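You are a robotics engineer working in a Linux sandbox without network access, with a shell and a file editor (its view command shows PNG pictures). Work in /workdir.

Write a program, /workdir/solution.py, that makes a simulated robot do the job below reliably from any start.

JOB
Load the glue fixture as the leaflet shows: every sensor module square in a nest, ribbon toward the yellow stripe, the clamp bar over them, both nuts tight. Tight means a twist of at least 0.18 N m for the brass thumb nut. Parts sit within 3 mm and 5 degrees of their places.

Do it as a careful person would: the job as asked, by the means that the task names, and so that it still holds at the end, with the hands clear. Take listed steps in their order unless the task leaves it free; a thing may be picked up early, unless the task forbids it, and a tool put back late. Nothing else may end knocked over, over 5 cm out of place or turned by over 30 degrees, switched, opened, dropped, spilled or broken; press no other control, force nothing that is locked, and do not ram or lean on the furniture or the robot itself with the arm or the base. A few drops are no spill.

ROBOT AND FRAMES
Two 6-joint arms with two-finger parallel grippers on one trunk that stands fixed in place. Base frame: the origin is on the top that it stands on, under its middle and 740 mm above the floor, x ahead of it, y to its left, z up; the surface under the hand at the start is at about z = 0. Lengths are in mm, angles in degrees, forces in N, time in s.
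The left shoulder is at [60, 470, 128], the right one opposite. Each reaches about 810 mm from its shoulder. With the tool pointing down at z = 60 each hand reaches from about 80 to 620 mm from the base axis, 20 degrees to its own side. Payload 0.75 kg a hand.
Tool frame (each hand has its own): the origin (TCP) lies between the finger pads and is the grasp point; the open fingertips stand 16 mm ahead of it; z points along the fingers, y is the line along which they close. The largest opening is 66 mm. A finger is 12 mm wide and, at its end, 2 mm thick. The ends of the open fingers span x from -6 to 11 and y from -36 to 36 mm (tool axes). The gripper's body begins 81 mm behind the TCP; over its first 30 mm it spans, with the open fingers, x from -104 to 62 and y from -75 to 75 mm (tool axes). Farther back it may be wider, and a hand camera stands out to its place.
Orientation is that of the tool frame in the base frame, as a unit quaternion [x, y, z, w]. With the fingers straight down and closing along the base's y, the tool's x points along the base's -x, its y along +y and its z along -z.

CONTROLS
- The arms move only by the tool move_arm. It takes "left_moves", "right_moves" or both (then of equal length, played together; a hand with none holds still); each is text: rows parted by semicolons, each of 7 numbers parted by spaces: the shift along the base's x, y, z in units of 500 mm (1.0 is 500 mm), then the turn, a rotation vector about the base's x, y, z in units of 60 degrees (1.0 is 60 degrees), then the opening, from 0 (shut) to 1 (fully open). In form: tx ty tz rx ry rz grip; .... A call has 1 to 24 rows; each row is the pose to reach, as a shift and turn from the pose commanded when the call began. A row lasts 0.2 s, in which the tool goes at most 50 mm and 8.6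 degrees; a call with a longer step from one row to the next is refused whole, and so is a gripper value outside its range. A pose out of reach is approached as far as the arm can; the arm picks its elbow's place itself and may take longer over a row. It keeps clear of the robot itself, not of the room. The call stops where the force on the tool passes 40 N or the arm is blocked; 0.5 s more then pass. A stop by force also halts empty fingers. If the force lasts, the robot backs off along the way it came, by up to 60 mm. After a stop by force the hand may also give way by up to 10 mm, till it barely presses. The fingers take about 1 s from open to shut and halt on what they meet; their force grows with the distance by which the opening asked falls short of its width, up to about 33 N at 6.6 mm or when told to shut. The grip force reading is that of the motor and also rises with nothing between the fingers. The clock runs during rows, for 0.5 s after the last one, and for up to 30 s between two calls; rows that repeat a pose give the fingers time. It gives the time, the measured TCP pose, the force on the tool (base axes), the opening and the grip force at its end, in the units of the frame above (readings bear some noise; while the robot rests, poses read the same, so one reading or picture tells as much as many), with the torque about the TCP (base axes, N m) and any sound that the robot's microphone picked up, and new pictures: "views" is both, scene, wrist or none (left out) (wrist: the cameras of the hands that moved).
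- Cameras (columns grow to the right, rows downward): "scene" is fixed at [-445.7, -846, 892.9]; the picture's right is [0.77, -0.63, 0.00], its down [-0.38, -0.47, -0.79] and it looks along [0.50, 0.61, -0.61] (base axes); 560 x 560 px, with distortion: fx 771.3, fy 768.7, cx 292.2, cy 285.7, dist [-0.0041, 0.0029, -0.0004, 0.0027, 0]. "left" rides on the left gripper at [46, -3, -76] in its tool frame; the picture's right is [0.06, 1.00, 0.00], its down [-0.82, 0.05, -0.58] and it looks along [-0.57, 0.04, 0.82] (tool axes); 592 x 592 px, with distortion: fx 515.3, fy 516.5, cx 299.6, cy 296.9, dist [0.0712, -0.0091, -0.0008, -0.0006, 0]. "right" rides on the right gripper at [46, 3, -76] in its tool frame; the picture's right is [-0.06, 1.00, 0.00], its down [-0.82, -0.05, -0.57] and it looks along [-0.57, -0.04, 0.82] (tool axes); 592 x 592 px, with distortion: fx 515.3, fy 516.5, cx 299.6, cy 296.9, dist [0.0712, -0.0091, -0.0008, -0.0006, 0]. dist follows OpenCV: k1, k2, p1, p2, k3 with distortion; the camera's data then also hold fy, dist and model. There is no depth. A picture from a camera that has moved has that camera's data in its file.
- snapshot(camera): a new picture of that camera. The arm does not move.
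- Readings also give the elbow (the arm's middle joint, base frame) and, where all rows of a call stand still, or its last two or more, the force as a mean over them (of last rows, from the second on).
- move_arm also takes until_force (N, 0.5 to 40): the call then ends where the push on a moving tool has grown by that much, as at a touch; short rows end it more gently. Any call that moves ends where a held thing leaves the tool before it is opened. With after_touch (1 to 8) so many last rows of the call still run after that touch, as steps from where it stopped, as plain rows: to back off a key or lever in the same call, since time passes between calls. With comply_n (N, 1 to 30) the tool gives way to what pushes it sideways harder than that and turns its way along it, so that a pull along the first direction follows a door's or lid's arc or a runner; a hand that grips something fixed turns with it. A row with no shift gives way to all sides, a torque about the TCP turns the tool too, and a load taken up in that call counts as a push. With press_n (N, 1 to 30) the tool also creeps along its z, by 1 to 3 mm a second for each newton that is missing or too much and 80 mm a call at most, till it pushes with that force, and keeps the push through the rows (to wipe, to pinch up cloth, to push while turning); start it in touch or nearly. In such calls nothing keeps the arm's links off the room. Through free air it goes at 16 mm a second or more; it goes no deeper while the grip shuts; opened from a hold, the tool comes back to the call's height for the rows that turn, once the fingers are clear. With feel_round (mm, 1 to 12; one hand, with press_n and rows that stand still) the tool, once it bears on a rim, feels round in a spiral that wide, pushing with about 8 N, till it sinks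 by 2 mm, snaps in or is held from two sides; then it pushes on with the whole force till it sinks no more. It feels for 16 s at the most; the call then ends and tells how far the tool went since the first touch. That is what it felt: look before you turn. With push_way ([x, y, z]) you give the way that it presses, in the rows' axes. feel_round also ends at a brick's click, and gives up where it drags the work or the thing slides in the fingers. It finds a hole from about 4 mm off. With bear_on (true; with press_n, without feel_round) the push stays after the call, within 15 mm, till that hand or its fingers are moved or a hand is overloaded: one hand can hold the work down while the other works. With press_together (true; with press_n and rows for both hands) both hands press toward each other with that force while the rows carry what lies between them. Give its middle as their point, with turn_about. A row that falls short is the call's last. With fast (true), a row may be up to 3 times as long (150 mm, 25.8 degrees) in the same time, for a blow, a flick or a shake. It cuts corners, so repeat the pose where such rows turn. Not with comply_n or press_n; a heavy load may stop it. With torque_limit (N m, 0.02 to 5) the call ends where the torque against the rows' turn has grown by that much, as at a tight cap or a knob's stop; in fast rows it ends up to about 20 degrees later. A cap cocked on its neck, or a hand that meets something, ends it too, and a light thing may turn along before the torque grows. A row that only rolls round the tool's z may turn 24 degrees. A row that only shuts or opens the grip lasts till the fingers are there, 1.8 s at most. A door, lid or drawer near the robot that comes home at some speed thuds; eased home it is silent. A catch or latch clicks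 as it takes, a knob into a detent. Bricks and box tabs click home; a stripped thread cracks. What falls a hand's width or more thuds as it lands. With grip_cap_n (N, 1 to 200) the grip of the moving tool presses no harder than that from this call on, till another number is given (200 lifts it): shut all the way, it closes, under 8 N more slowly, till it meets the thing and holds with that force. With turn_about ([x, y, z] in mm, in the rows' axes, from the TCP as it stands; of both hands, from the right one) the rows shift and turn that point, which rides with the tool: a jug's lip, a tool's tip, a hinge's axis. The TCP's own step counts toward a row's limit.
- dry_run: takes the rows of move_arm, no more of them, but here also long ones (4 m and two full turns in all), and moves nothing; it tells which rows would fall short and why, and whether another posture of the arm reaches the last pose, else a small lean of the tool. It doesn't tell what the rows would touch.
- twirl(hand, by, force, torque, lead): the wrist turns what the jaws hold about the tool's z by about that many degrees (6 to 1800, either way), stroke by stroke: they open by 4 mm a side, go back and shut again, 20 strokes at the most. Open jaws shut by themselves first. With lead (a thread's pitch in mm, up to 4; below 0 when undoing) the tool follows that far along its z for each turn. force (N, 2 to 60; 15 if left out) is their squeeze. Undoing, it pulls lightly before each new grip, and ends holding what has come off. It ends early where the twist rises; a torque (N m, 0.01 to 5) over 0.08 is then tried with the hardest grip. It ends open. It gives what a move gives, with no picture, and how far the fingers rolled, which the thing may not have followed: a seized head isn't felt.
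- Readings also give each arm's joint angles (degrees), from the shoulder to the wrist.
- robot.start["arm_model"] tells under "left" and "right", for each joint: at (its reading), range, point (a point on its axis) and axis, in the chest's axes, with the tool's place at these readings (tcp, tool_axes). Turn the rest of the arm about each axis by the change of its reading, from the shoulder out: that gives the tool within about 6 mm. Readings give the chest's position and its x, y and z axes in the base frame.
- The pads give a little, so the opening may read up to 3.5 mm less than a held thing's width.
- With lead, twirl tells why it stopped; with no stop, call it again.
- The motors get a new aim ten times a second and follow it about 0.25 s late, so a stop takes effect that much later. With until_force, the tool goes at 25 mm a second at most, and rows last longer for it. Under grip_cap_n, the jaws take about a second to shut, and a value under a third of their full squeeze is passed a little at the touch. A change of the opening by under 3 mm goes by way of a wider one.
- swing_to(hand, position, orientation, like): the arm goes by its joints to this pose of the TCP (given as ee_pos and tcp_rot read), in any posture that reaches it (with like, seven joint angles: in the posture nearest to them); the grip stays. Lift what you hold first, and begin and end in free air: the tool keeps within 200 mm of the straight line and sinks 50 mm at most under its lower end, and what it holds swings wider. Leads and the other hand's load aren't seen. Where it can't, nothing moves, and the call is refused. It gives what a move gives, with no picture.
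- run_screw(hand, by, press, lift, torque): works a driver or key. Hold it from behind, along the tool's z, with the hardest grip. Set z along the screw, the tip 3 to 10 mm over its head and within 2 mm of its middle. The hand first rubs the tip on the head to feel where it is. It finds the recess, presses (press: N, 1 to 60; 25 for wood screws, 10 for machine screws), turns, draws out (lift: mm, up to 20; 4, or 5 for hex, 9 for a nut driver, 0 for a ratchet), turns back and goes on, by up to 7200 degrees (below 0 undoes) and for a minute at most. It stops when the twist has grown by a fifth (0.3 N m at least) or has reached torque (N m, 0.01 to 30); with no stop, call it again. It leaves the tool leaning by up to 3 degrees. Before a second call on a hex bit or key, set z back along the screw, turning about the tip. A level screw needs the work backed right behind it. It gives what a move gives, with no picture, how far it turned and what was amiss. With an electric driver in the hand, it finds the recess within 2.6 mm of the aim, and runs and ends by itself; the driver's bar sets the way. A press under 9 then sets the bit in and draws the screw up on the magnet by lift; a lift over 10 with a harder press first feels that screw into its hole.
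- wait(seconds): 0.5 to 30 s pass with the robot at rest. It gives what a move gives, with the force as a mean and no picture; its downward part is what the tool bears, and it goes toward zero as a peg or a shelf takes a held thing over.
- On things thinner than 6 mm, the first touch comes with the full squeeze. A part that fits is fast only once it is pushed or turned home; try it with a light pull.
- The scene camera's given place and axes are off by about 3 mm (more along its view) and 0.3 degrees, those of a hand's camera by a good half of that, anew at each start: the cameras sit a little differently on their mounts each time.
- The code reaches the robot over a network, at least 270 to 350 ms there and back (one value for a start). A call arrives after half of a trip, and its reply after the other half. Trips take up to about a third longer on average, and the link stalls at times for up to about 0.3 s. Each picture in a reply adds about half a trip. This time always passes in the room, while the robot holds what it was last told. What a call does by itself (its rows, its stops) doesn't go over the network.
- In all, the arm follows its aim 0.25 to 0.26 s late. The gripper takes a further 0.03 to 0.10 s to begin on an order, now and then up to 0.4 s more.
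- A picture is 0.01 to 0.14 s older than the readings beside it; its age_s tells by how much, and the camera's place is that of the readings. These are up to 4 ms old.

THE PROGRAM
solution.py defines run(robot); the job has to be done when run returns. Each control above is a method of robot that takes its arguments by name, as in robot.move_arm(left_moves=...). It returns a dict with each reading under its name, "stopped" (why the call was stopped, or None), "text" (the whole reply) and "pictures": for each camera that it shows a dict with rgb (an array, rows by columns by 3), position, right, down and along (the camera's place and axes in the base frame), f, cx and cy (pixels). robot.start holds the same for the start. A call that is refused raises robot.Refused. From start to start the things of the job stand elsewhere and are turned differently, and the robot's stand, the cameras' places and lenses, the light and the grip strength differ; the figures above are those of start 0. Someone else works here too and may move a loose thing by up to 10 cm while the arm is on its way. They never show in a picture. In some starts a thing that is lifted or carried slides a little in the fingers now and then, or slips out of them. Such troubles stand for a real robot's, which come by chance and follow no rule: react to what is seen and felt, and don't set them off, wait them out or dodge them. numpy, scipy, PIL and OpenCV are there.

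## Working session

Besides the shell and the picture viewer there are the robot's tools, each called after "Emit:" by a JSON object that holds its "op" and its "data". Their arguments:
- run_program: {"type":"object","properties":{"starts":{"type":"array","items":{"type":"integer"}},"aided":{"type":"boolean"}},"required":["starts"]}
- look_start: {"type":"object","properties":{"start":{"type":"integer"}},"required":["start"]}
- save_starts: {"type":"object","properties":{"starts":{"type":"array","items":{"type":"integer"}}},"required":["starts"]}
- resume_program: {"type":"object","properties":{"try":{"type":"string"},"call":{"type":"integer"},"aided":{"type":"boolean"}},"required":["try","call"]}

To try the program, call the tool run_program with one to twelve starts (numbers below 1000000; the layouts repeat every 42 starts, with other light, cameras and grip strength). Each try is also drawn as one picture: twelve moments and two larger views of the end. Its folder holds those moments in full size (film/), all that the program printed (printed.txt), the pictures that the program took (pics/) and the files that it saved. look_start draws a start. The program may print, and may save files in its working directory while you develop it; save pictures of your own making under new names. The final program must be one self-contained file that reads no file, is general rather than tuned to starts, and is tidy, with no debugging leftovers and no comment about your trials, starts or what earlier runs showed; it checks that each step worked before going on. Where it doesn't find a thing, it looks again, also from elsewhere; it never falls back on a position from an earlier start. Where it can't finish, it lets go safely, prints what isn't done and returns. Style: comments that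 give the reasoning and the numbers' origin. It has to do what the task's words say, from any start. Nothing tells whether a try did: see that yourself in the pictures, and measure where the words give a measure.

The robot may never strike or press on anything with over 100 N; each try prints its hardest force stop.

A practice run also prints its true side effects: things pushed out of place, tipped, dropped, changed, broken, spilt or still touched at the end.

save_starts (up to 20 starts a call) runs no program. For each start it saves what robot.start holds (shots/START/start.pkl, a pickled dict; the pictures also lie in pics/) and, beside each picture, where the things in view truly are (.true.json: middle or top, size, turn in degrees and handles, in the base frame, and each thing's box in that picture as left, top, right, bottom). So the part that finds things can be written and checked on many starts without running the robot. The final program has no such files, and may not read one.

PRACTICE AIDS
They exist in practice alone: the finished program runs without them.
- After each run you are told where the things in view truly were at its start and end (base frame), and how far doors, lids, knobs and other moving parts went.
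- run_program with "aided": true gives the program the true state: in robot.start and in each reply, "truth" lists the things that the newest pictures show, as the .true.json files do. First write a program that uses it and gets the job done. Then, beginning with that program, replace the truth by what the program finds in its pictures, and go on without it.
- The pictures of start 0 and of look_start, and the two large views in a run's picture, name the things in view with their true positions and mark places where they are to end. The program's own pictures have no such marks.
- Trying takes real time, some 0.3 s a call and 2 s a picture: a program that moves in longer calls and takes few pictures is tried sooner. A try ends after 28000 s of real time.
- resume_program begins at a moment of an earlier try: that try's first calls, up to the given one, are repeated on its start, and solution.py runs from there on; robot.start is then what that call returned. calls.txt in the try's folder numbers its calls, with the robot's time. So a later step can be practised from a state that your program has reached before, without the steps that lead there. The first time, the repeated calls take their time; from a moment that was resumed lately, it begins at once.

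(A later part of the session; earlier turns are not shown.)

```bash
cd /workdir; cat src/10_geometry.py src/20_shapes.py src/25_models.py
```

```text
import copy
import functools

import cv2
import numpy as np
from scipy.optimize import minimize
from scipy.spatial import ConvexHull
from scipy.spatial.transform import Rotation

# ---------------------------------------------------------------- poses
# A pose is a 4x4 matrix; lengths are in mm, angles in degrees.


def pose(position=(0, 0, 0), turn=(0, 0, 0)):
    T = np.eye(4)
    T[:3, :3] = Rotation.from_rotvec(np.array(turn, float), degrees=True).as_matrix()
    T[:3, 3] = position
    return T


def flat(x, y, z=0.0, yaw=0.0):
    return pose((x, y, z), (0, 0, yaw))


def moved(T, x=0.0, y=0.0, z=0.0):
    return pose((x, y, z)) @ T


def inv(T):
    return np.linalg.inv(T)


def apply(T, points):
    return np.asarray(points, float) @ T[:3, :3].T + T[:3, 3]


def turn_of(T):
    return Rotation.from_matrix(T[:3, :3]).as_rotvec(degrees=True)


def yaw_of(T):
    return np.degrees(np.arctan2(T[1, 0], T[0, 0]))


def tilt_of(T):
    return np.degrees(np.arccos(np.clip(T[2, 2], -1, 1)))


def level(T):
    return flat(*T[:3, 3], yaw_of(T))


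def wrap(angle):
    return (angle + 180) % 360 - 180


def norm(v):
    return float(np.linalg.norm(v))


def unit(v):
    return v / (np.linalg.norm(v, axis=-1, keepdims=True) + 1e-12)


# ---------------------------------------------------------------- pictures


class Picture:
    """One picture with its lens; `pose` is the camera's place as the robot gives it."""

    def __init__(self, data):
        self.rgb = np.asarray(data["rgb"])
        self.image = cv2.GaussianBlur(self.rgb.astype(np.float32), (0, 0), 0.7)
        self.palette = LOG_COLOUR
        self.height, self.width = self.rgb.shape[:2]
        self.f = float(data["f"])
        self.K = np.array([[self.f, 0, data["cx"]], [0, data.get("fy", self.f), data["cy"]], [0, 0, 1]])
        self.dist = np.array(data.get("dist", np.zeros(5)), float)
        u, _, v = np.linalg.svd(np.array([data["right"], data["down"], data["along"]], float).T)
        self.pose = np.eye(4)
        self.pose[:3, :3] = u @ v
        self.pose[:3, 3] = data["position"]

    def project(self, points):
        """Pixels of points in the camera's frame; points far outside the view stay far outside."""
        z = np.maximum(points[..., 2], 1e-3)
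        x, y = points[..., 0] / z, points[..., 1] / z
        r = np.minimum(x * x + y * y, 1.5)
        k1, k2, p1, p2, k3 = self.dist
        g = 1 + r * (k1 + r * (k2 + r * k3))
        xc, yc = np.clip(x, -1, 1), np.clip(y, -1, 1)
        u = x * g + 2 * p1 * xc * yc + p2 * (r + 2 * xc * xc)
        v = y * g + p1 * (r + 2 * yc * yc) + 2 * p2 * xc * yc
        return np.stack([self.K[0, 0] * u + self.K[0, 2], self.K[1, 1] * v + self.K[1, 2]], -1)

    def rays(self, pixels):
        pixels = np.ascontiguousarray(pixels, float).reshape(-1, 1, 2)
        n = cv2.undistortPoints(pixels, self.K, self.dist).reshape(-1, 2)
        return unit(np.c_[n, np.ones(len(n))])

    def inside(self, pixels, margin=2):
        u, v = pixels[..., 0], pixels[..., 1]
        return (u >= margin) & (v >= margin) & (u <= self.width - 1 - margin) & (v <= self.height - 1 - margin)

    def sample(self, pixels, image=None):
        """Colours at a 2-D array of pixel places."""
        pixels = np.clip(pixels, -5, 5000).astype(np.float32)
        return cv2.remap(self.image if image is None else image, pixels[..., 0], pixels[..., 1],
                         cv2.INTER_LINEAR, borderMode=cv2.BORDER_REPLICATE)


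# ---------------------------------------------------------------- shapes
# Colours under neutral light. Only the ratios between them are used, so brightness and colour cast drop out.
COLOURS = {
    "table": (92, 122, 106), "steel": (160, 160, 160), "steel side": (105, 105, 105), "mat": (52, 52, 54),
    "rim": (180, 130, 48), "stripe": (190, 162, 36), "housing": (165, 160, 155), "board": (32, 80, 52),
    "chip": (48, 48, 48), "lens": (52, 50, 44), "plug": (45, 105, 185), "ribbon": (120, 105, 55),
    "brass": (140, 108, 40), "bar": (56, 56, 62), "bar side": (34, 36, 38), "finger": (34, 36, 35),
    "tray": (60, 90, 135), "paper": (200, 195, 180),
}
MATERIAL = {name: k for k, name in enumerate(COLOURS)}
LOG_COLOUR = np.log(np.array(list(COLOURS.values()), float))


def box(x0, x1, y0, y1, z0, z1):
    return [(x, y, z) for x in (x0, x1) for y in (y0, y1) for z in (z0, z1)]


def lathe(x, y, profile, sides=20):
    """A convex round body about an upright axis; the profile lists (radius, height)."""
    a = np.arange(sides) * 2 * np.pi / sides
    grow = 2 / (1 + np.cos(np.pi / sides))  # so the polygon has the circle's mean radius
    return [(x + grow * r * c, y + grow * r * s, z) for r, z in profile for c, s in zip(np.cos(a), np.sin(a))]


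class Shape:
    """A thing as a union of convex pieces, each of one material, given as (material, corner points)."""

    def __init__(self, pieces):
        planes, edges, spheres = [], [], []
        for k, (_, points) in enumerate(pieces):
            points = np.array(points, float)
            hull = ConvexHull(points)
            faces = hull.equations
            planes.append(np.unique(faces.round(6) + 0.0, axis=0))
            for i, others in enumerate(hull.neighbors):
                for corner, j in enumerate(others):
                    if i < j and faces[i, :3] @ faces[j, :3] < 0.9999:
                        a, b = points[np.delete(hull.simplices[i], corner)]
                        edges.append(np.r_[a, b, faces[i], faces[j], k])
            middle = (points.min(0) + points.max(0)) / 2
            spheres.append(np.r_[middle, np.linalg.norm(points - middle, axis=1).max()])
        self.planes, self.edges, self.spheres = planes, np.array(edges), np.array(spheres)
        self.material = np.array([MATERIAL[name] for name, _ in pieces])
        self.corners = np.vstack([points for _, points in pieces])

    def cast(self, T, rays):
        """For rays from the camera (T: the thing's pose there): the distance to the first piece met, and that piece."""
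        eye, rays = inv(T)[:3, 3], rays @ T[:3, :3]
        depth, piece = np.full(len(rays), np.inf), np.full(len(rays), -1)
        offset = self.spheres[:, :3] - eye
        near = (offset ** 2).sum(1)[:, None] - (offset @ rays.T) ** 2 < self.spheres[:, 3:] ** 2
        for k in np.flatnonzero(near.any(1)):
            ids = np.flatnonzero(near[k])
            planes = self.planes[k]
            slope = planes[:, :3] @ rays[ids].T
            slope[np.abs(slope) < 1e-9] = 1e-9
            reach = -(planes[:, :3] @ eye + planes[:, 3])[:, None] / slope
            enter = np.where(slope < 0, reach, -np.inf).max(0)
            hit = (enter < np.where(slope > 0, reach, np.inf).min(0)) & (enter > 0) & (enter < depth[ids])
            depth[ids[hit]], piece[ids[hit]] = enter[hit], k
        return depth, piece

    def gap(self, T, balls, limit):
        """The least distance, up to `limit`, between the shape at pose T and balls given as (x, y, z, radius)."""
        centres, radii = apply(inv(T), balls[:, :3]), balls[:, 3]
        rough = np.linalg.norm(centres[:, None] - self.spheres[:, :3], axis=2) - self.spheres[:, 3] - radii[:, None]
        for k in np.flatnonzero(rough.min(0) < limit):
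            planes = self.planes[k]
            outside = (centres @ planes[:, :3].T + planes[:, 3]).max(1) - radii
            limit = min(limit, np.maximum(outside, rough[:, k]).min())
        return limit


def cast(things, rays):
    """Distance and material along each ray in a list of (shape, pose in the camera); the table lies behind all."""
    depth, material = np.full(len(rays), np.inf), np.full(len(rays), MATERIAL["table"])
    for shape, T in things:
        d, piece = shape.cast(T, rays)
        nearer = d < depth
        depth[nearer], material[nearer] = d[nearer], shape.material[piece[nearer]]
    return depth, material


# The dimensions below were measured from camera pictures of the parts, to about 0.2 mm.
# Fixture frame: origin under the plate's middle, x toward the yellow stripe, y along the row of nests.
NEST_YS, NEST_FLOOR, RIM_TOP = (75, 25, -25, -75), 16.0, 20.3
STUD_YS, COLLAR_TOP, STUD_TOP = (118, -118), 28.0, 44.0
BAR_THICK, NUT_WIDTH = 8.0, 25.5


def fixture_shape():
    pieces = [("steel side", box(-47.4, 47.4, -137.3, 137.3, 0, 11.3)),
              ("steel", box(-47.4, 47.4, -137.3, 137.3, 11.3, 12.1)),
              ("mat", box(-24.85, 24.85, -99.85, 99.85, 12.1, NEST_FLOOR)),
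              ("stripe", box(29.1, 44.9, -99.85, 99.85, 12.1, 12.3))]
    # A rim's section (outward, up): a low wall with a flared lead-in.
    section = [(0, NEST_FLOOR), (0, 18.7), (1.9, RIM_TOP), (2.87, 19.45), (2, NEST_FLOOR)]
    for y in NEST_YS:
        for s in (-1, 1):
            pieces.append(("rim", [(s * (17.8 + o), y + e * 14.4, z) for o, z in section for e in (-1, 1)]))
            pieces.append(("rim", [(e * 20.5, y + s * (11.8 + o), z) for o, z in section for e in (-1, 1)]))
    for y in STUD_YS:
        pieces += [("steel side", lathe(0, y, [(7.9, 12.1), (7.9, COLLAR_TOP - 0.6)])),
                   ("steel", lathe(0, y, [(7.9, COLLAR_TOP - 0.6), (7.3, COLLAR_TOP)])),
                   ("steel", lathe(0, y, [(3, COLLAR_TOP), (3, STUD_TOP - 0.7), (2.3, STUD_TOP)], 12))]
    return Shape(pieces)


def module_shape():
    """Origin under the middle, x toward the ribbon: a seated module has the fixture's axes."""
    def ring(a, b, z):
        return [(i * x, j * y, z) for x, y in ((a, b - 0.6), (a - 0.6, b)) for i in (-1, 1) for j in (-1, 1)]
    return Shape([("board", box(-16.9, 16.9, -10.9, 10.9, 0, 2.9)),
                  ("housing", ring(16.25, 10.15, 2.9) + ring(16.25, 10.15, 10.8) + ring(15.75, 9.65, 11.3)),
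                  ("board", box(-15.2, -5.6, -9, -0.75, 11.3, 11.6)),
                  ("housing", lathe(3.5, 0, [(8.1, 11.3), (8.1, 16.4)])),
                  ("lens", lathe(3.5, 0, [(7.3, 16.4), (5, 17.5)])),
                  ("lens", lathe(3.5, 0, [(5, 17.5), (5, 25.6)])),
                  ("chip", box(12.35, 15.9, -1, 6.8, 11.3, 12.3)),
                  ("plug", box(13.35, 14.9, 0.4, 5.5, 12.3, 13.5)),
                  ("ribbon", [(x + t, y, z) for x, z in ((13, 13.5), (10, 27)) for t in (0, 0.5) for y in (1, 4.6)])])


def bar_shape():
    """Origin under the middle, x toward the yellow edge: the fitted bar has the fixture's axes."""
    ys = [-129.8] + [y + s * 9.8 for y in NEST_YS[::-1] for s in (-1, 1)] + [129.8]
    pieces = [("stripe", box(18.2, 22.9, -100, 100, BAR_THICK, BAR_THICK + 0.1))]
    for material, z0, z1 in (("bar side", 0, BAR_THICK - 0.3), ("bar", BAR_THICK - 0.3, BAR_THICK)):
        pieces += [(material, box(-22.9, -5.9, -129.8, 129.8, z0, z1)),
                   (material, box(17.1, 22.9, -129.8, 129.8, z0, z1))]
        pieces += [(material, box(-5.9, 17.1, a, b, z0, z1)) for a, b in zip(ys[::2], ys[1::2])]
    pieces += [("bar side", lathe(0, y, [(3.6, BAR_THICK), (3.6, BAR_THICK + 0.05)], 12)) for y in STUD_YS]
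    return Shape(pieces)


def nut_shape():
    """Origin under the boss that the knurled disc stands on."""
    return Shape([("brass", lathe(0, 0, [(7, 0), (7, 5)], 12)),
                  ("brass", lathe(0, 0, [(12, 5), (12.75, 5.7), (12.75, 14.3), (12, 15)], 24))])


def leaflet_shape():
    """An A3 card that leans back by 27 degrees; origin under the middle of its lower edge, x toward its back."""
    return Shape([("paper", [(x, y, z) for x, z in ((0, 0), (135, 265), (193, 0)) for y in (-210, 210)])])


def stand_shape():
    """The robot's own trunk (foot, block and backward leaning pole) and the bases of its arms, in the base frame."""
    pieces = [lathe(0, 0, [(48, 0), (48, 45)], 12), lathe(0, 0, [(34, 45), (34, 105)], 12),
              lathe(0, 0, [(24, 105)], 12) + lathe(-135, 0, [(24, 500)], 12)]
    for y in (470, -470):
        pieces += [lathe(60, y, [(105, 0), (105, 18)], 12), lathe(60, y, [(72, 18), (56, 80), (56, 150)], 12)]
    return Shape([("finger", points) for points in pieces])


TIP_Z, TIP_X = 15.7, 3.5  # the middle of the fingertips' edge, in the tool's frame


def finger_shape(opening):
    section = [(8.5, 0, TIP_Z), (-1.5, 0, TIP_Z), (8.5, 1.6, TIP_Z), (-1.5, 1.6, TIP_Z),
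               (-24.8, 6.3, -50), (22, 6.3, -50), (23, 25, -50), (-24.8, 25, -50)]
    return Shape([("finger", [(x, s * (opening / 2 + y), z) for x, y, z in section]) for s in (-1, 1)])


@functools.lru_cache(64)
def hand_balls(opening):
    """The hand as balls (x, y, z, radius) in the tool's frame: points on the fingers, closest near their tips."""
    balls = [(TIP_X - 5 * t + a * (5 + 18.5 * t), s * (opening / 2 + y), TIP_Z - 65.7 * t, 0)
             for t in np.linspace(0, 1, 11) ** 1.7 for y in (6.3 * t, 1.6 + 23.4 * t)
             for a in np.linspace(-1, 1, 5) for s in (-1, 1)]
    for s in (-1, 1):  # the fingers' carriages and their rail
        balls += [(0, s * (opening / 2 + 20), -76, 26), (0, s * 24, -105, 36), (0, s * 20, -145, 34)]
    # The housing that stands out on one side, the camera on the other, and the wrist.
    return np.array(balls + [(-80, 0, -110, 32), (-50, 0, -115, 28), (46, 0, -88, 18), (0, 0, -200, 42)])
```

```bash
cd /workdir; cat src/60_planning.py
```

```text
# ---------------------------------------------------------------- planning
CARRY = 66.0  # the fingertips' height on the way: what they hold clears the studs (44) and an askew module (47)
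NEAR_BASE = 225.0  # nearer to its shoulder than this, the robot refuses some of a hand's poses


def tips_of(T):
    return apply(T, (TIP_X, 0, TIP_Z))


def raised(T, height=CARRY):
    return moved(T, z=max(height - tips_of(T)[2], 0))


def backed(T, height=CARRY):
    """As raised, but along the fingers, so that the camera keeps in view what they point at."""
    return T @ pose((0, 0, min(tips_of(T)[2] - height, 0) / max(-T[2, 2], 0.5)))


class Grasp:
    """A way to grip a part across `width`: T is the tool's pose in the part's frame. Leaning lengthens the reach.

    The tips are `height` over the part's underside: a module's must end above its nest's rim (4.3 mm), and a nut's
    must reach below its disc (5 mm). A nut sits near the wrist's axis, to be spun; the others between the tips' middles.
    A part that has fallen over is gripped from its side or from below, the tips 2 mm past its body's middle.
    """

    def __init__(self, kind, turn, lean, width, cost=0, along=None):
        self.lean, self.width, self.cost = lean, width, cost + abs(lean) / 6
        height = {MODULE: 6.2, BAR: 1.2 if along is None else 3.5, NUT: 2.8}[kind] + 0.06 * abs(lean)
        tips = pose((-0.7 if kind is NUT else -TIP_X, 0, -TIP_Z))
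        if abs(lean) > 40:
            height, tips = {MODULE: 5.6, NUT: 10}[kind], pose((-TIP_X, 0, 2 - TIP_Z))
        self.T = flat(0, along or 0, height, turn) @ pose(turn=(0, lean, 0)) @ DOWN @ tips


LEANS = [0] + [s * lean for lean in (12, 24, 36, 48, 60, 75, 90, 105, 120, 138) for s in (1, -1)]
GRASPS = {
    MODULE: [Grasp(MODULE, turn, lean, width, cost) for lean in LEANS[:5]
             for turn, width, cost in ((0, 20.3, 0), (180, 20.3, 0), (90, 32.5, 2), (-90, 32.5, 2))],
    BAR: [Grasp(BAR, turn, lean, 45.8) for lean in LEANS[:5] for turn in (90, -90)],
    NUT: [Grasp(NUT, turn, lean, NUT_WIDTH) for lean in LEANS[:3] for turn in range(0, 360, 30)],
}
# These only serve to get a part out of a tight spot or to right it: askew, leaning far, or off its middle.
ROUGH_GRASPS = {
    MODULE: [Grasp(MODULE, turn + skew, lean, width, abs(skew) / 5) for lean in LEANS for skew in (0, 15, -15, 30, -30)
             for turn, width in ((0, 20.3), (180, 20.3), (90, 32.5), (-90, 32.5))],
    BAR: [Grasp(BAR, turn, lean, 45.8, abs(along) / 5, along)
          for lean in LEANS[:7] for turn in (90, -90) for along in (0, 25, -25, 50, -50, 80, -80)],
    NUT: [Grasp(NUT, turn, lean, NUT_WIDTH) for lean in LEANS for turn in range(0, 360, 30)],
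}


def body_balls(kind):
    """Points that fill a part's bounding box, as balls."""
    lines = [np.linspace(a, b, int((b - a) / 9) + 2) for a, b in zip(kind.low, kind.high)]
    return np.stack(np.meshgrid(*lines, 0), -1).reshape(-1, 4)


def carried(T, balls):
    return np.c_[apply(T, balls[:, :3]), balls[:, 3]]


class Planner:
    """Chooses hands, grips and ways that the arms can reach and that keep clear of everything known."""

    def __init__(self, scene):
        self.scene = scene
        self.failures = []  # arms and tool poses with which a step has failed

    def gaps(self, arm, q, balls, leave_out=()):
        """The distances from the forearm and from balls that ride with the tool to each thing."""
        forearm = np.array([(x, 0, 0, 36) for x in (150, 200, 250)])
        balls = np.vstack([carried(forward(arm.side, q), balls), carried(elbow_frame(arm.side, q), forearm)])
        return self.scene.gaps(balls, leave_out)

    def strain(self, arm, poses, balls, leave_out=(), table=0.0):
        """What it costs to work in these tool poses: more with little room, a stretched elbow or a wrist near its end."""
        if tilt_of(poses[0] @ DOWN) > 50 or (carried(poses[0], balls) @ (0, 0, 1, -1.15)).min() < table - 0.7:
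            return np.inf
        postures = [reach(arm.side, T) for T in poses]
        if any(q is None for q in postures):
            return np.inf
        gaps = np.min([self.gaps(arm, q, balls, leave_out) for q in postures], axis=0)
        stretch = max(ramp(q[2], 62, 34) * 5 + ramp(abs(q[5]), 150, 169) * 3 for q in postures)
        return np.inf if gaps.min() < 0.3 else stretch + (12 / (gaps + 2) - 12 / 32).sum()

    def access(self, arm, part, T, grasp):
        """The (strain, opening) for gripping a part, or letting it go, where it lies at pose T."""
        tool = T @ grasp.T
        if part.kind is NUT and self.scene.on_stud(T):
            # A leaning hand cannot spin it, and the camera has to look along the fixture to find the stud.
            if grasp.lean or tool[:2, 0] @ unit((T - self.scene.fixture.T)[:2, 3]) < 0.7:
                return np.inf, 0
        cost = grasp.cost / 2 + sum(4 for hand, U in self.failures if hand is arm and rows_between(U, tool) < 1)
        table = min(Thing(part.kind, T).corners[:, 2].min(), 0)  # a part that seems to lie lower shows the arm's error
        best = (np.inf, 0)
        for room, extra in ((18, 0), (8, 3)):
            if best[0] > cost + extra + 2:
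                strain = self.strain(arm, [tool, raised(tool), backed(tool)], hand_balls(grasp.width + room), [part], table)
                best = min(best, (strain + cost + extra, grasp.width + room))
        refused = np.isfinite(best[0]) and norm(outward_of(arm.side, tool)) < NEAR_BASE and not arm.allowed(tool)
        return (np.inf, 0) if refused else best

    def options(self, part, T):
        """The strain of each arm with each grasp."""
        return np.array([[self.access(arm, part, T, grasp)[0] for grasp in GRASPS[part.kind]] for arm in self.scene.arms])

    def direct(self, part, starts, ends):
        """The best (cost, arm, grasp) from the options at the start and at the end."""
        grasps = GRASPS[part.kind]
        if part.kind is NUT:  # it is round, so the hand may arrive turned any way
            leans = np.array([grasp.lean for grasp in grasps])
            ends = np.transpose([ends[:, leans == lean].min(1) for lean in leans])
        hand, k = np.unravel_index((starts + ends).argmin(), starts.shape)
        return (starts + ends)[hand, k], self.scene.arms[hand], grasps[k]

    def free_spots(self, part, places, yaws=(0, 180, 30, 210, -30, 150, 60, 240, -60, 120, 90, -90)):
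        """Poses on the table at these places where the part would lie well clear of all else, with their costs."""
        spots = [flat(x, y, 0, yaw_of(self.scene.fixture.T) + yaw) for x, y in places for yaw in yaws
                 if norm((x, abs(y)) - SHOULDER[:2]) > NEAR_BASE + 15]
        balls = body_balls(part.kind)
        gaps = [self.scene.gaps(carried(T, balls[balls[:, 2] == 0]), [part]).min() for T in spots]
        return [((30 - gap) / 5, T) for gap, T in zip(gaps, spots) if gap > 12]

    def transfer(self, part, goal):
        """The next move toward a goal as (cost, arm, grasp, spot): straight there, or to a spot where it is taken anew."""
        starts, ends = self.options(part, part.T), self.options(part, goal)
        best = (*self.direct(part, starts, ends), None)
        relay = 8  # the cost of setting down and picking up once more
        if best[0] > relay + 4 and np.isfinite(starts).any() and np.isfinite(ends).any():
            # Both hands reach a band along the middle of the bench.
            places = [(x, y) for x in range(90, 400, 30) for y in range(-90, 91, 30)]
            spots = self.free_spots(part, places, [0]) if part.kind is NUT else self.free_spots(part, places)
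            spots.sort(key=lambda spot: spot[0] + np.hypot(spot[1][0, 3] - 60, abs(spot[1][1, 3]) + 470) / 20)
            for k, (cost, T) in enumerate(spots):
                if k > 12 and np.isfinite(best[0]) or k > 80:
                    break
                between = self.options(part, T)
                first, second = self.direct(part, starts, between), self.direct(part, between, ends)
                total = relay + cost + first[0] + second[0]
                if total < best[0]:
                    best = (total, *first[1:], T)
        return best

    def resting_place(self, arm):
        """The pose on the table in which the load is best left with this grip, or None.

        A part that was taken lying over may be beyond righting in one go. Let go 20 degrees off upright it falls on its
        feet; otherwise it is laid on its side, to be taken anew.
        """
        load, here, balls = arm.load, arm.tool[:2, 3], hand_balls(arm.width + 12)
        axis = load.T[1, :3] * (1, 1, 0) * np.sign(load.T[0, 2])  # between the pads; turning about it rights the tool
        best = (np.inf, None)
        for cost, spot in self.free_spots(load, [(x, y) for x in range(90, 500, 40) for y in range(-400, 401, 40)]):
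            for tip in (0, 20, 90, 102) if tilt_of(load.T @ DOWN) > 40 else (0,):
                total = cost + norm(spot[:2, 3] - here) / 40 + tip / 4
                if total < best[0]:
                    T = load.kind.lying(spot, tip * unit(axis))
                    tool = T @ inv(load.T)
                    total += self.strain(arm, [tool, raised(tool)], balls) + ramp(tilt_of(tool @ DOWN), 30, 50) * 8
                    best = min(best, (total, T), key=lambda b: b[0])
        return best[1]

    def route(self, arm, T):
        """Joint angles from where the arm is to a tool pose, drawing the hand in and up as far as things require."""
        start, goal = arm.joints, reach(arm.side, T, 0)
        if goal is None:
            raise Trouble(f"the {arm.name} arm does not reach {T[:3, 3].round()}")
        balls = hand_balls(arm.width)[::-1]
        if arm.load:
            balls = np.vstack([balls, carried(arm.load.T, body_balls(arm.load.kind))])
        needed = np.minimum(np.minimum(self.gaps(arm, start, balls), self.gaps(arm, goal, balls)) - 2, 10)

        def drawn(q, radius, rise):
            U = forward(arm.side, q)
            out = outward_of(arm.side, U)
            return reach(arm.side, moved(U, *(unit(out) * (np.clip(norm(out), *radius) - norm(out)) + (0, 0, rise))), 0)

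        def sweep(a, b):
            """The joints move evenly, but the height is held to its straight course."""
            heights = forward(arm.side, a)[2, 3], forward(arm.side, b)[2, 3]
            path = subdivided([a, b], 4.0)
            poses = [forward(arm.side, q) for q in path]
            return [reach(arm.side, moved(U, z=np.interp(k + 1, (0, len(path)), heights) - U[2, 3]), 0)
                    for k, U in enumerate(poses)]

        for rise in (0, 40, 100, 200):
            for radius in ((NEAR_BASE, 999), (NEAR_BASE, 450), (270, 380), (300, 300), (0, 999)):
                corners = [start, drawn(start, radius, rise), drawn(goal, radius, rise), goal]
                if any(q is None for q in corners):
                    continue
                path = [q for a, b in zip(corners, corners[1:]) for q in sweep(a, b)]
                if all(q is not None and (self.gaps(arm, q, balls) > needed).all() for q in path):
                    return path
        raise Trouble(f"the {arm.name} arm finds no clear way to {T[:3, 3].round()}")

    def stroke(self, arm):
        """The least and the greatest twist of the wrist through which the gripper's body can spin where it is."""
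        def room(twist):
            return self.gaps(arm, np.r_[arm.joints[:5], -arm.side * twist], balls[balls[:, 3] > 0]).min()

        balls = hand_balls(FULL_OPENING)
        needed = min(12, room(arm.twist) - 5)
        blocked = [twist for twist in range(-180, 181, 10) if abs(twist) > 170 or room(twist) < needed]
        return max(t for t in blocked if t < arm.twist) + 20, min(t for t in blocked if t > arm.twist) - 20

    def viewpoint(self, arm, point, distance, roll):
        """The best (cost, tool pose) that shows a point steeply and clear of the fingers, the wrist near this roll."""
        sight = arm.mount[:3, :3] @ unit(np.array([0, -0.2, 1]))
        balls, best = hand_balls(FULL_OPENING), (np.inf, None)
        for lean in (-22, -5, 10):
            for heading in range(0, 360, 30):
                T = flat(0, 0, 0, heading) @ pose(turn=(0, -lean, 0)) @ DOWN
                T[:3, 3] = point - T[:3, :3] @ (arm.mount[:3, 3] + distance * sight)
                cost = self.strain(arm, [T], balls) + abs(lean + 22) / 10
                if np.isfinite(cost):
                    best = min(best, (cost + abs(reach(arm.side, T)[5] - roll) / 25, T), key=lambda b: b[0])
        return best
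```

```bash
cd /workdir; cat src/70_handling.py
```

```text
# ---------------------------------------------------------------- handling parts
# Twists in N m as the wrist reads them: its own friction adds about 0.03 to the 0.18 asked, and its noise as much.
RUNS_FREE, TIGHT, AMPLY_TIGHT = 0.12, 0.21, 0.32


def around_shoulder(arm, bearing, radius, height, roll, lean):
    """Joint angles for a tool pose in the arm's own polar terms; a bearing of 90 points to the other arm."""
    T = flat(SHOULDER[0], SHOULDER[1] * arm.side, 0, -arm.side * bearing) @ pose((radius, 0, height), (0, -lean, 0))
    return inverse(arm.side, T @ DOWN @ flat(0, 0, 0, -arm.side * roll))


def misfit(kind, T, goal):
    """How far a part at pose T is off its goal: sideways at its worst end, and in height at its highest end."""
    away = inv(goal) @ T
    ends = np.array({MODULE: box(-17, 17, -11, 11, 0, 0), BAR: [(0, y, 0) for y in STUD_YS], NUT: [(0, 0, 0)]}[kind])
    shifts = apply(away, ends) - ends
    return np.hypot(*shifts[:, :2].T).max(), shifts[:, 2].max()


class Worker:
    """The skills: going, looking, picking up and putting down. One arm works while the other is parked."""

    def __init__(self, robot):
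        self.robot = robot
        self.arms = [Arm(robot, name) for name in ("left", "right")]
        self.scene = Scene(self.arms)
        self.planner = Planner(self.scene)

    def rise(self, arm):
        if tips_of(arm.tool)[2] < self.clearance(arm) - 8:
            arm.move(raised(arm.tool, self.clearance(arm)), pace=0.5)

    def clearance(self, arm):
        """The bar is carried higher, since its end dips by 40 mm when it swings in the fingers."""
        return CARRY + 30 if arm.load and arm.load.kind is BAR else CARRY

    def park(self, arm):
        q = around_shoulder(arm, 0, 280, 300, -60, 10)
        if np.abs(q - arm.joints).max() > 12:
            self.rise(arm)
            arm.follow(self.planner.route(arm, forward(arm.side, q)))

    def travel(self, arm, T):
        self.park(self.arms[1 - self.arms.index(arm)])
        self.rise(arm)
        arm.follow(self.planner.route(arm, raised(T, self.clearance(arm))))

    def look(self, arm):
        """Takes a picture, and measures by it how the load sits in the fingers and where the hand is."""
        view = arm.look()
        arm.check_load()
        view.load_seen = arm.load is not None and self.measure_load(view)
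        view.located = self.scene.locate_hand(view)
        return view

    def measure_load(self, view):
        load, arm = view.arm.load, view.arm
        # The pads fix the part across them; it may slide along them and swing about the line between them.
        axes = np.abs(load.T[:3, :3].T)
        spread = np.r_[axes @ (5, 0.7, 3), axes @ (1.5, 8, 1.5)]
        for rough, swings in ((1.5, [0]), (5, [0, 10, -10]), (5, [20, -20, 30, -30] if load.kind is BAR else [0])):
            guesses = [arm.tool @ pose((0, 0, 12), (0, swing, 0)) @ pose((0, 0, -12)) @ load.T for swing in swings]
            seen = self.scene.measure(view, load.kind, guesses, spread, [load], rough)
            if seen.share > (0.8 if load.kind is NUT else 0.5):
                load.T = arm.mount @ seen.T
                return True
        return False

    def sight(self, arm, part):
        """Measures a part anew from close by. If it is no longer as planned for, it is sought and the plan dropped."""
        view = self.look(arm)
        if part.kind is NUT and self.scene.on_stud(part.T):
            return  # the stud tells its place, and the fingers will tell whether it is there
        askew = tilt_of(part.T) > 6
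        seen = self.scene.fit_part(view, part.kind, part.T, [part], part.kind is NUT or askew)
        if seen is None and self.scene.upset:
            middle = (part.corners.min(0) + part.corners.max(0)) / 2
            T = flat(*middle[:2], part.corners[:, 2].min(), yaw_of(part.T))
            seen = self.scene.fit_fallen(view, part.kind, T, [part])
        if seen is None:
            self.scene.lose(part)
            self.scene.detect(view, part.kind)
            raise Trouble(f"the {part.kind.name} is not where it was")
        away = inv(part.T) @ seen.T
        flat_down = tilt_of(seen.T) < 6 and not self.scene.on_fixture(seen.place)
        part.T, part.worth = level(seen.T) if flat_down else seen.T, seen.worth
        if norm(away[:2, 3]) > 25 or norm(turn_of(away)) > 20:
            raise Trouble(f"the {part.kind.name} lies otherwise than it seemed")

    def approach(self, arm, part, grasp):
        """Brings the open fingers down on either side of a part, measuring it twice on the way."""
        arm.opening = FULL_OPENING
        self.travel(arm, backed(part.T @ grasp.T, max(part.top + 40, CARRY)))
        self.sight(arm, part)
        strain, arm.opening = self.planner.access(arm, part, part.T, grasp)
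        if not np.isfinite(strain):
            arm.opening = FULL_OPENING
            raise Trouble(f"there is no room to grip the {part.kind.name} that way")
        arm.move(backed(part.T @ grasp.T, part.top + 9), pace=0.6)
        self.sight(arm, part)
        arm.move(backed(part.T @ grasp.T, part.top + 4), pace=2 * SLOW)
        arm.settle(part.T @ grasp.T)

    def grip(self, arm, part, least, most):
        arm.set_opening(0)
        if arm.width < 5:
            self.scene.lose(part)
        # The pads give, so the opening reads up to 3.5 mm less than the width.
        if not least - 4 < arm.width < most + 1.5:
            raise Trouble(f"the fingers did not shut on the {part.kind.name} as they should")

    def take(self, arm, part, width, spare=0):
        self.grip(arm, part, width, width + spare)
        self.scene.things.remove(part)
        held = inv(arm.tool) @ part.T
        if spare and part.kind is MODULE and arm.width < width + 2.5:  # the pads have squared it
            axis = held[:3, np.abs(held[1, :2]).argmax()]
            squaring = Rotation.align_vectors([(0, np.sign(axis[1]), 0)], [axis])[0]
            held[:3, :3] = squaring.as_matrix() @ held[:3, :3]
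        held[1, 3] = 0  # the fingers have centred it
        arm.load, arm.gripped = Thing(part.kind, held), arm.width

    def pick(self, arm, part, grasp):
        self.approach(arm, part, grasp)
        self.take(arm, part, grasp.width)
        arm.move(moved(arm.tool, z=12), pace=0.3)
        if not self.look(arm).load_seen:
            raise Trouble(f"the {part.kind.name} does not sit in the fingers as it should")

    def fetch(self, part):
        """Brings a part that no proper grip reaches to a free spot, held any way."""
        cost, arm, grasp = min(((self.planner.access(arm, part, part.T, grasp)[0], arm, grasp)
                                for arm in self.arms for grasp in ROUGH_GRASPS[part.kind]), key=lambda way: way[0])
        if not np.isfinite(cost):
            raise Trouble(f"no hand can get at the {part.kind.name}")
        self.planner.failures.append((arm, part.T @ grasp.T))
        self.approach(arm, part, grasp)
        self.take(arm, part, grasp.width, 15)
        self.put_aside(arm)

    def release(self, arm):
        """Opens by a few mm a side, the push taken away first. Returns the part as it is believed to lie."""
        part = Thing(arm.load.kind, arm.tool @ arm.load.T)
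        arm.relax()
        arm.load = None
        arm.set_opening(arm.width + 12)
        self.scene.things.append(part)
        return part

    def let_go(self, arm):
        part = self.release(arm)
        arm.move(backed(arm.tool, part.top + 6), pace=0.4)
        return part

    def set_down(self, arm, T):
        """Puts the load on the table at pose T."""
        self.travel(arm, T @ inv(arm.load.T))
        self.look(arm)
        arm.move(moved(T @ inv(arm.load.T), z=14), pace=0.6)
        self.look(arm)
        tool = T @ inv(arm.load.T)
        arm.move(moved(tool, z=5), pace=SLOW)
        for depth in range(0, 15, 3):  # the table has it when the hand stops following
            arm.move(moved(tool, z=-depth), touching=True, pace=SLOW)
            if arm.tool[2, 3] - tool[2, 3] + depth > 2.5:
                break
        part = self.let_go(arm)
        part.T = level(part.T) if tilt_of(part.T) < 45 else part.T
        self.sight(arm, part)

    def put_aside(self, arm):
        T = self.planner.resting_place(arm)
        if T is None:
            raise Trouble(f"there is no free spot for the {arm.load.kind.name}")
        self.set_down(arm, T)

    def off_slot(self, arm, slot):
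        """Looks, and tells how far the load is off a pose in the fixture's frame: sideways and in height."""
        view = self.look(arm)
        if not view.load_seen or not view.located:
            raise Trouble(f"the {'fixture' if view.load_seen else arm.load.kind.name} does not show as it should")
        return misfit(arm.load.kind, arm.tool @ arm.load.T, self.scene.fixture.T @ slot)

    def tool_for(self, arm, slot, height=0.0):
        return self.scene.fixture.T @ moved(slot, z=height) @ inv(arm.load.T)

    def align(self, arm, slot, height, within):
        """Holds the load this high over its slot, correcting by the camera till it is `within` so many mm of it."""
        arm.move(self.tool_for(arm, slot, height + 9), pace=0.5)
        self.off_slot(arm, slot)
        arm.move(self.tool_for(arm, slot, height + 4), pace=SLOW)
        for _ in range(4):
            arm.settle(self.tool_for(arm, slot, height))
            sideways, above = self.off_slot(arm, slot)
            if sideways < within:
                break
        return above

    def lower(self, arm, slot, above, home):
        """Lowers the load, pressing no more than 7 mm of the arm's give (some 10 N), and tells whether it got home."""
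        stuck = 0
        while stuck < 4:
            step = min(above - home + 4, 7) - (arm.tool[2, 3] - arm.aim[2, 3])
            if step > 0.5:
                arm.move(moved(arm.aim, z=-step), touching=True, pace=SLOW)
            before, above = above, self.off_slot(arm, slot)[1]
            if above < home and before < home + 4:
                return True
            if above > before - 1.5:  # it rests on an edge, and the camera tells which way it has to slide
                stuck += 1
                arm.nudge(self.tool_for(arm, slot), touching=True)
        return False

    def insert(self, arm, slot):
        """Lowers the load into its slot; a nut only over its stud's tip, which enters 2.5 mm before the thread begins."""
        kind = arm.load.kind
        entry = (RIM_TOP if kind is MODULE else STUD_TOP) - slot[2, 3]  # the height from which the slot guides it
        self.travel(arm, self.tool_for(arm, slot, entry + 22))
        self.off_slot(arm, slot)
        for _ in range(3):
            # Tips that hold a module too low come down on the rim first; it then drops the last bit when let go.
            early = entry - apply(inv(arm.load.T), (TIP_X, 0, TIP_Z))[2]
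            within, home = {MODULE: (1.0, np.clip(early + 1.2, 2.2, 3.8)), BAR: (0.6, 2.2), NUT: (0.5, entry - 0.8)}[kind]
            if self.lower(arm, slot, self.align(arm, slot, entry + 2.5, within), home):
                return
            arm.move(self.tool_for(arm, slot, entry + 22), pace=0.3)
        raise Trouble(f"the {kind.name} does not go in")

    def start_thread(self, arm):
        """Turns the nut in the fingers onto the thread with a light push, as far as the wrist goes, and lets go."""
        arm.move(moved(arm.aim, z=-3), touching=True, pace=SLOW)
        arm.roll(max(self.planner.stroke(arm)[1] - arm.twist, 3), 10, torque_limit=0.12)
        return self.release(arm)

    def regrip(self, arm, nut, slot, turn):
        """Grips a started nut with the hand centred anew, wound back if need be. Returns how much of the turn is free."""
        if arm.opening == 0:
            arm.relax()
            arm.set_opening(NUT_WIDTH + 24)  # slipping pads may have rolled the hand 6 mm aside
        low, high = self.planner.stroke(arm)
        if arm.twist > max(high - turn, low) + 1:
            arm.roll(low - arm.twist)
        # With the tips 5 mm over the bar, the pads span the nut's disc all the way down.
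        x, y, z = (self.scene.fixture.T @ slot)[:3, 3]
        arm.settle(flat(x, y, z + 5 + TIP_Z, yaw_of(arm.tool @ DOWN)) @ DOWN)
        self.grip(arm, nut, NUT_WIDTH, NUT_WIDTH)
        return min(turn, high - arm.twist)

    def wring(self, arm, nut, slot):
        """Tightens a nut in small steps, and returns the greatest twist read (the mean of two steps, for the noise).

        Slipping pads bite anew every 30 degrees, but the hand rolls off meanwhile, so each grip serves for one bite.
        """
        greatest = 0
        for _ in range(6):
            self.regrip(arm, nut, slot, 33)
            twists = [0]
            for _ in range(11):
                arm.roll(3, 2)
                twists.append(arm.torque)
                greatest = max(greatest, np.mean(twists[-2:]))
                if greatest > AMPLY_TIGHT:
                    return greatest
            if greatest < RUNS_FREE:
                break
        return greatest

    def run_down(self, arm, nut, slot):
        """Runs a started nut down its 6 turns and tightens it. (The robot's twirl lets so soft an arm sink and wander.)"""
        low, high = self.planner.stroke(arm)
        for _ in range(int(8 * 360 / max(high - low, 30)) + 1):
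            resisted = arm.roll(self.regrip(arm, nut, slot, 360), 10, torque_limit=0.08)
            twist = self.wring(arm, nut, slot) if resisted else 0
            if twist > RUNS_FREE:
                arm.relax()
                arm.set_opening(NUT_WIDTH + 24)
                return twist
        raise Trouble("the thumb nut does not come tight")
```

```bash
cd /workdir; cat src/80_job.py src/90_run.py
```

```text
# ---------------------------------------------------------------- the job
# Where the parts belong, in the fixture's frame, in the leaflet's order.
SLOTS = {MODULE: [flat(0, y, NEST_FLOOR) for y in NEST_YS], BAR: [flat(0, 0, COLLAR_TOP)],
         NUT: [flat(0, y, COLLAR_TOP + BAR_THICK) for y in STUD_YS]}
# Bearings and radii from which a hand looks straight down on its half of the bench, high over the leaflet.
SWEEPS = [((80, 300), (45, 330), (10, 300), (-25, 250)), ((100, 230), (62, 380), (60, 210), (27, 380), (10, 210), (-45, 230))]


class Job(Worker):
    vain_searches, reviewed = 0, False

    def sweep(self, places):
        views = []
        for arm in self.arms:
            arm.opening = FULL_OPENING
            for bearing, radius in places:
                arm.follow([around_shoulder(arm, bearing, radius, 400, -165, 36)])
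                views.append(arm.look())
            self.park(arm)
        return views

    def survey(self):
        scene, views = self.scene, []
        for arm in self.arms:
            arm.follow([around_shoulder(arm, arm.joints[0], 360, 310, -arm.joints[5], 0)])
        for places in SWEEPS:
            if scene.fixture is None:
                views += self.sweep(places)
                scene.find_fixture(views)
        if scene.fixture is None:
            raise Trouble("the fixture is nowhere to be seen")
        scene.find_bystanders(views)
        # Two sights with the wrist turned either way tell its offsets from those of the arm.
        for arm in self.arms:
            for roll in (-150, 0):
                self.travel(arm, self.planner.viewpoint(arm, scene.fixture.place, 330, roll)[1])
                views.append(arm.look())
                scene.find_fixture(views[-1:])
        scene.find_bystanders(views)
        for kind in SLOTS:
            for view in views:
                scene.detect(view, kind)

    def look_at(self, point, distance):
        """A view of a point from above by the hand that gets there most easily, or None."""
        options = [(*self.planner.viewpoint(arm, point, distance, 0), arm) for arm in self.arms]
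        cost, T, arm = min(options, key=lambda option: option[0])
        if np.isfinite(cost):
            arm.opening = FULL_OPENING
            self.travel(arm, T)
            return self.look(arm)

    def search(self, kind):
        """Looks for missing parts: from above where they were last known to be, and then over the whole bench."""
        scene = self.scene

        def missing():
            return len(scene.all(kind)) < len(SLOTS[kind])

        def study(views):
            for fallen in (False, True):
                for view in views:
                    if missing():
                        scene.detect(view, kind, fallen)

        while scene.lost:
            point = scene.lost.pop() * (1, 1, 0)
            study(list(filter(None, [missing() and self.look_at(point, 330)])))
        for places in SWEEPS:
            if not scene.loose(kind):
                for arm in self.arms:
                    self.park(arm)
                study(self.sweep(places))
        if not scene.loose(kind):
            self.vain_searches += 1
            raise Trouble(f"a {kind.name} is nowhere to be seen")

    def open_slots(self, kind):
        F = self.scene.fixture.T
        return [slot for slot in SLOTS[kind] if not any(thing.placed for thing in self.scene.at(kind, F @ slot))]

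    def choose(self, kind):
        """The next part and its slot. Parts keep their order from left to right, which makes the shortest ways."""
        slots, F = self.open_slots(kind), self.scene.fixture.T
        parts = sorted(self.scene.loose(kind), key=lambda part: -part.worth)[:len(slots)]
        for part in parts:
            if kind is NUT and self.scene.on_stud(part.T):
                return part, min(slots, key=lambda slot: norm((F @ slot)[:3, 3] - part.place))
        parts.sort(key=lambda part: -part.place[1])
        slots.sort(key=lambda slot: -(F @ slot)[1, 3])
        # A part that lies askew on the fixture is in the way of the others.
        return max(zip(parts, slots), key=lambda pair: (self.scene.on_fixture(pair[0].place), -abs(pair[0].place[1])))

    def advance(self, kind):
        """Brings one part to its slot, or to a spot on the way there. What fails is tried another way next time."""
        part, slot = self.choose(kind)
        cost, arm, grasp, spot = self.planner.transfer(part, self.scene.fixture.T @ slot)
        if not np.isfinite(cost):
            return self.fetch(part)
        self.planner.failures.append((arm, part.T @ grasp.T))
        if kind is NUT and self.scene.on_stud(part.T):
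            self.approach(arm, part, grasp)
            self.take(arm, part, grasp.width)
            return self.tighten(arm, slot, part.T @ grasp.T)
        self.pick(arm, part, grasp)
        target, turn = self.scene.fixture.T @ slot if spot is None else spot, np.eye(4)
        if kind is NUT:  # it is round, so the hand may arrive turned any way
            alike = [other for other in GRASPS[NUT] if other.lean == grasp.lean]
            turn = min(alike, key=lambda other: self.planner.access(arm, part, target, other)).T @ inv(grasp.T)
        self.planner.failures[-1] = (arm, target @ turn @ grasp.T)
        if spot is not None:
            self.set_down(arm, spot @ turn)
        elif kind is NUT:
            self.insert(arm, slot @ turn)
            self.tighten(arm, slot, target @ turn @ grasp.T)
        else:
            self.insert(arm, slot)
            self.verify(self.let_go(arm), slot, self.look(arm))
        self.planner.failures.pop()

    def tighten(self, arm, slot, tool):
        nut = self.start_thread(arm)
        nut.T = self.scene.fixture.T @ moved(slot, z=2)
        twist = self.run_down(arm, nut, slot)
        if twist < TIGHT:
            print(f"A thumb nut may not be tight enough: the fingers slip on it at {twist:.2f} N m.")
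        self.travel(arm, tool)
        # The twist has shown that it is down, so only a clear sight of it standing too high counts against that.
        nut.placed = self.seated(nut, slot, self.look(arm)) is not False
        if not nut.placed:
            raise Trouble("the thumb nut is tight but not down")

    def seated(self, part, slot, view):
        """Whether the view shows the part in its slot, well within the 3 mm and 5 degrees asked; None if it can't tell."""
        goal = self.scene.fixture.T @ slot
        seen = self.scene.measure(view, part.kind, [goal], (5, 5, 5, 8, 8, 8), [part], 2)
        if view.located and convincing(part.kind, seen):
            sideways, above = misfit(part.kind, view.camera @ seen.T, goal)
            part.T = goal if sideways < 2.5 and above < 2 else view.camera @ seen.T
            return part.T is goal

    def verify(self, part, slot, view):
        """Marks a part as placed if this view, or else one from elsewhere, shows it seated."""
        if not (view and self.seated(part, slot, view)):
            view = self.look_at(part.place, 90 + part.kind.radius * 2)
            if not (view and self.seated(part, slot, view)):
                part.placed = False
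                raise Trouble(f"the {part.kind.name} is not seated")
        part.placed = True

    def review(self, kind):
        """Checks the placed parts once more before they are covered, since one may have been shifted meanwhile."""
        view = self.look_at(self.scene.fixture.place, 290)
        for slot in SLOTS[kind]:
            for part in self.scene.at(kind, self.scene.fixture.T @ slot):
                if part.placed:
                    self.verify(part, slot, view)

    def recover(self):
        """Gets both hands empty and up after a step has failed."""
        for arm in self.arms:
            if arm.load:
                arm.hold()  # fingers that have lost their load take a moment to shut
                arm.gripped = arm.width
            if arm.load and arm.width < 5:
                self.scene.lost.append(tips_of(arm.tool))
                arm.load, self.scene.upset = None, True
            if arm.load and arm.load.kind is NUT and self.scene.on_stud(arm.tool @ arm.load.T):
                self.release(arm)  # the thread may hold it already
            elif arm.load:
                self.put_aside(arm)
            elif arm.opening == 0:
                arm.set_opening(arm.width + 12)
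            self.rise(arm)

    def undone(self):
        return [kind for kind in SLOTS if not self.scene.fixture or self.open_slots(kind)]

    def step(self, kind, doubtful):
        """One move of a part of this kind. After a mishap, and before the bar hides it, the layer below is checked."""
        scene = self.scene
        self.search(kind)
        if kind is BAR and scene.over_fixture(scene.loose(BAR)[0]):
            return self.fetch(scene.loose(BAR)[0])
        if kind is BAR and not self.reviewed:
            self.review(MODULE)
        if kind is NUT and doubtful and not any(scene.on_stud(nut.T) for nut in scene.all(NUT)):
            self.review(BAR)
        self.reviewed = kind is BAR
        self.advance(kind)

    def work(self):
        """Fills the slots in order, and gives up after twenty mishaps, or a part that two searches have not found."""
        mishaps, doubtful = 0, False
        for _ in range(70):
            if mishaps > 20 or self.vain_searches > 1:
                break
            try:
                self.recover()
                if not self.undone():
                    break
                self.step(self.undone()[0], doubtful)
                doubtful = False
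            except Trouble as trouble:
                print("Trying anew:", trouble)
                mishaps, doubtful, self.reviewed = mishaps + 1, True, False

    def withdraw(self):
        """Ends with both hands empty, open and clear of the work, as far as that can be had."""
        for step in (self.recover, self.recover, *(functools.partial(self.park, arm) for arm in self.arms)):
            try:
                step()
            except Trouble as trouble:
                print("While withdrawing:", trouble)


def run(robot):
    job = Job(robot)
    try:
        job.survey()
        job.work()
    except Trouble as trouble:
        print("Stopped:", trouble)
    job.withdraw()
    if job.undone():
        print("Not in place:", ", ".join(kind.name for kind in job.undone()))
```

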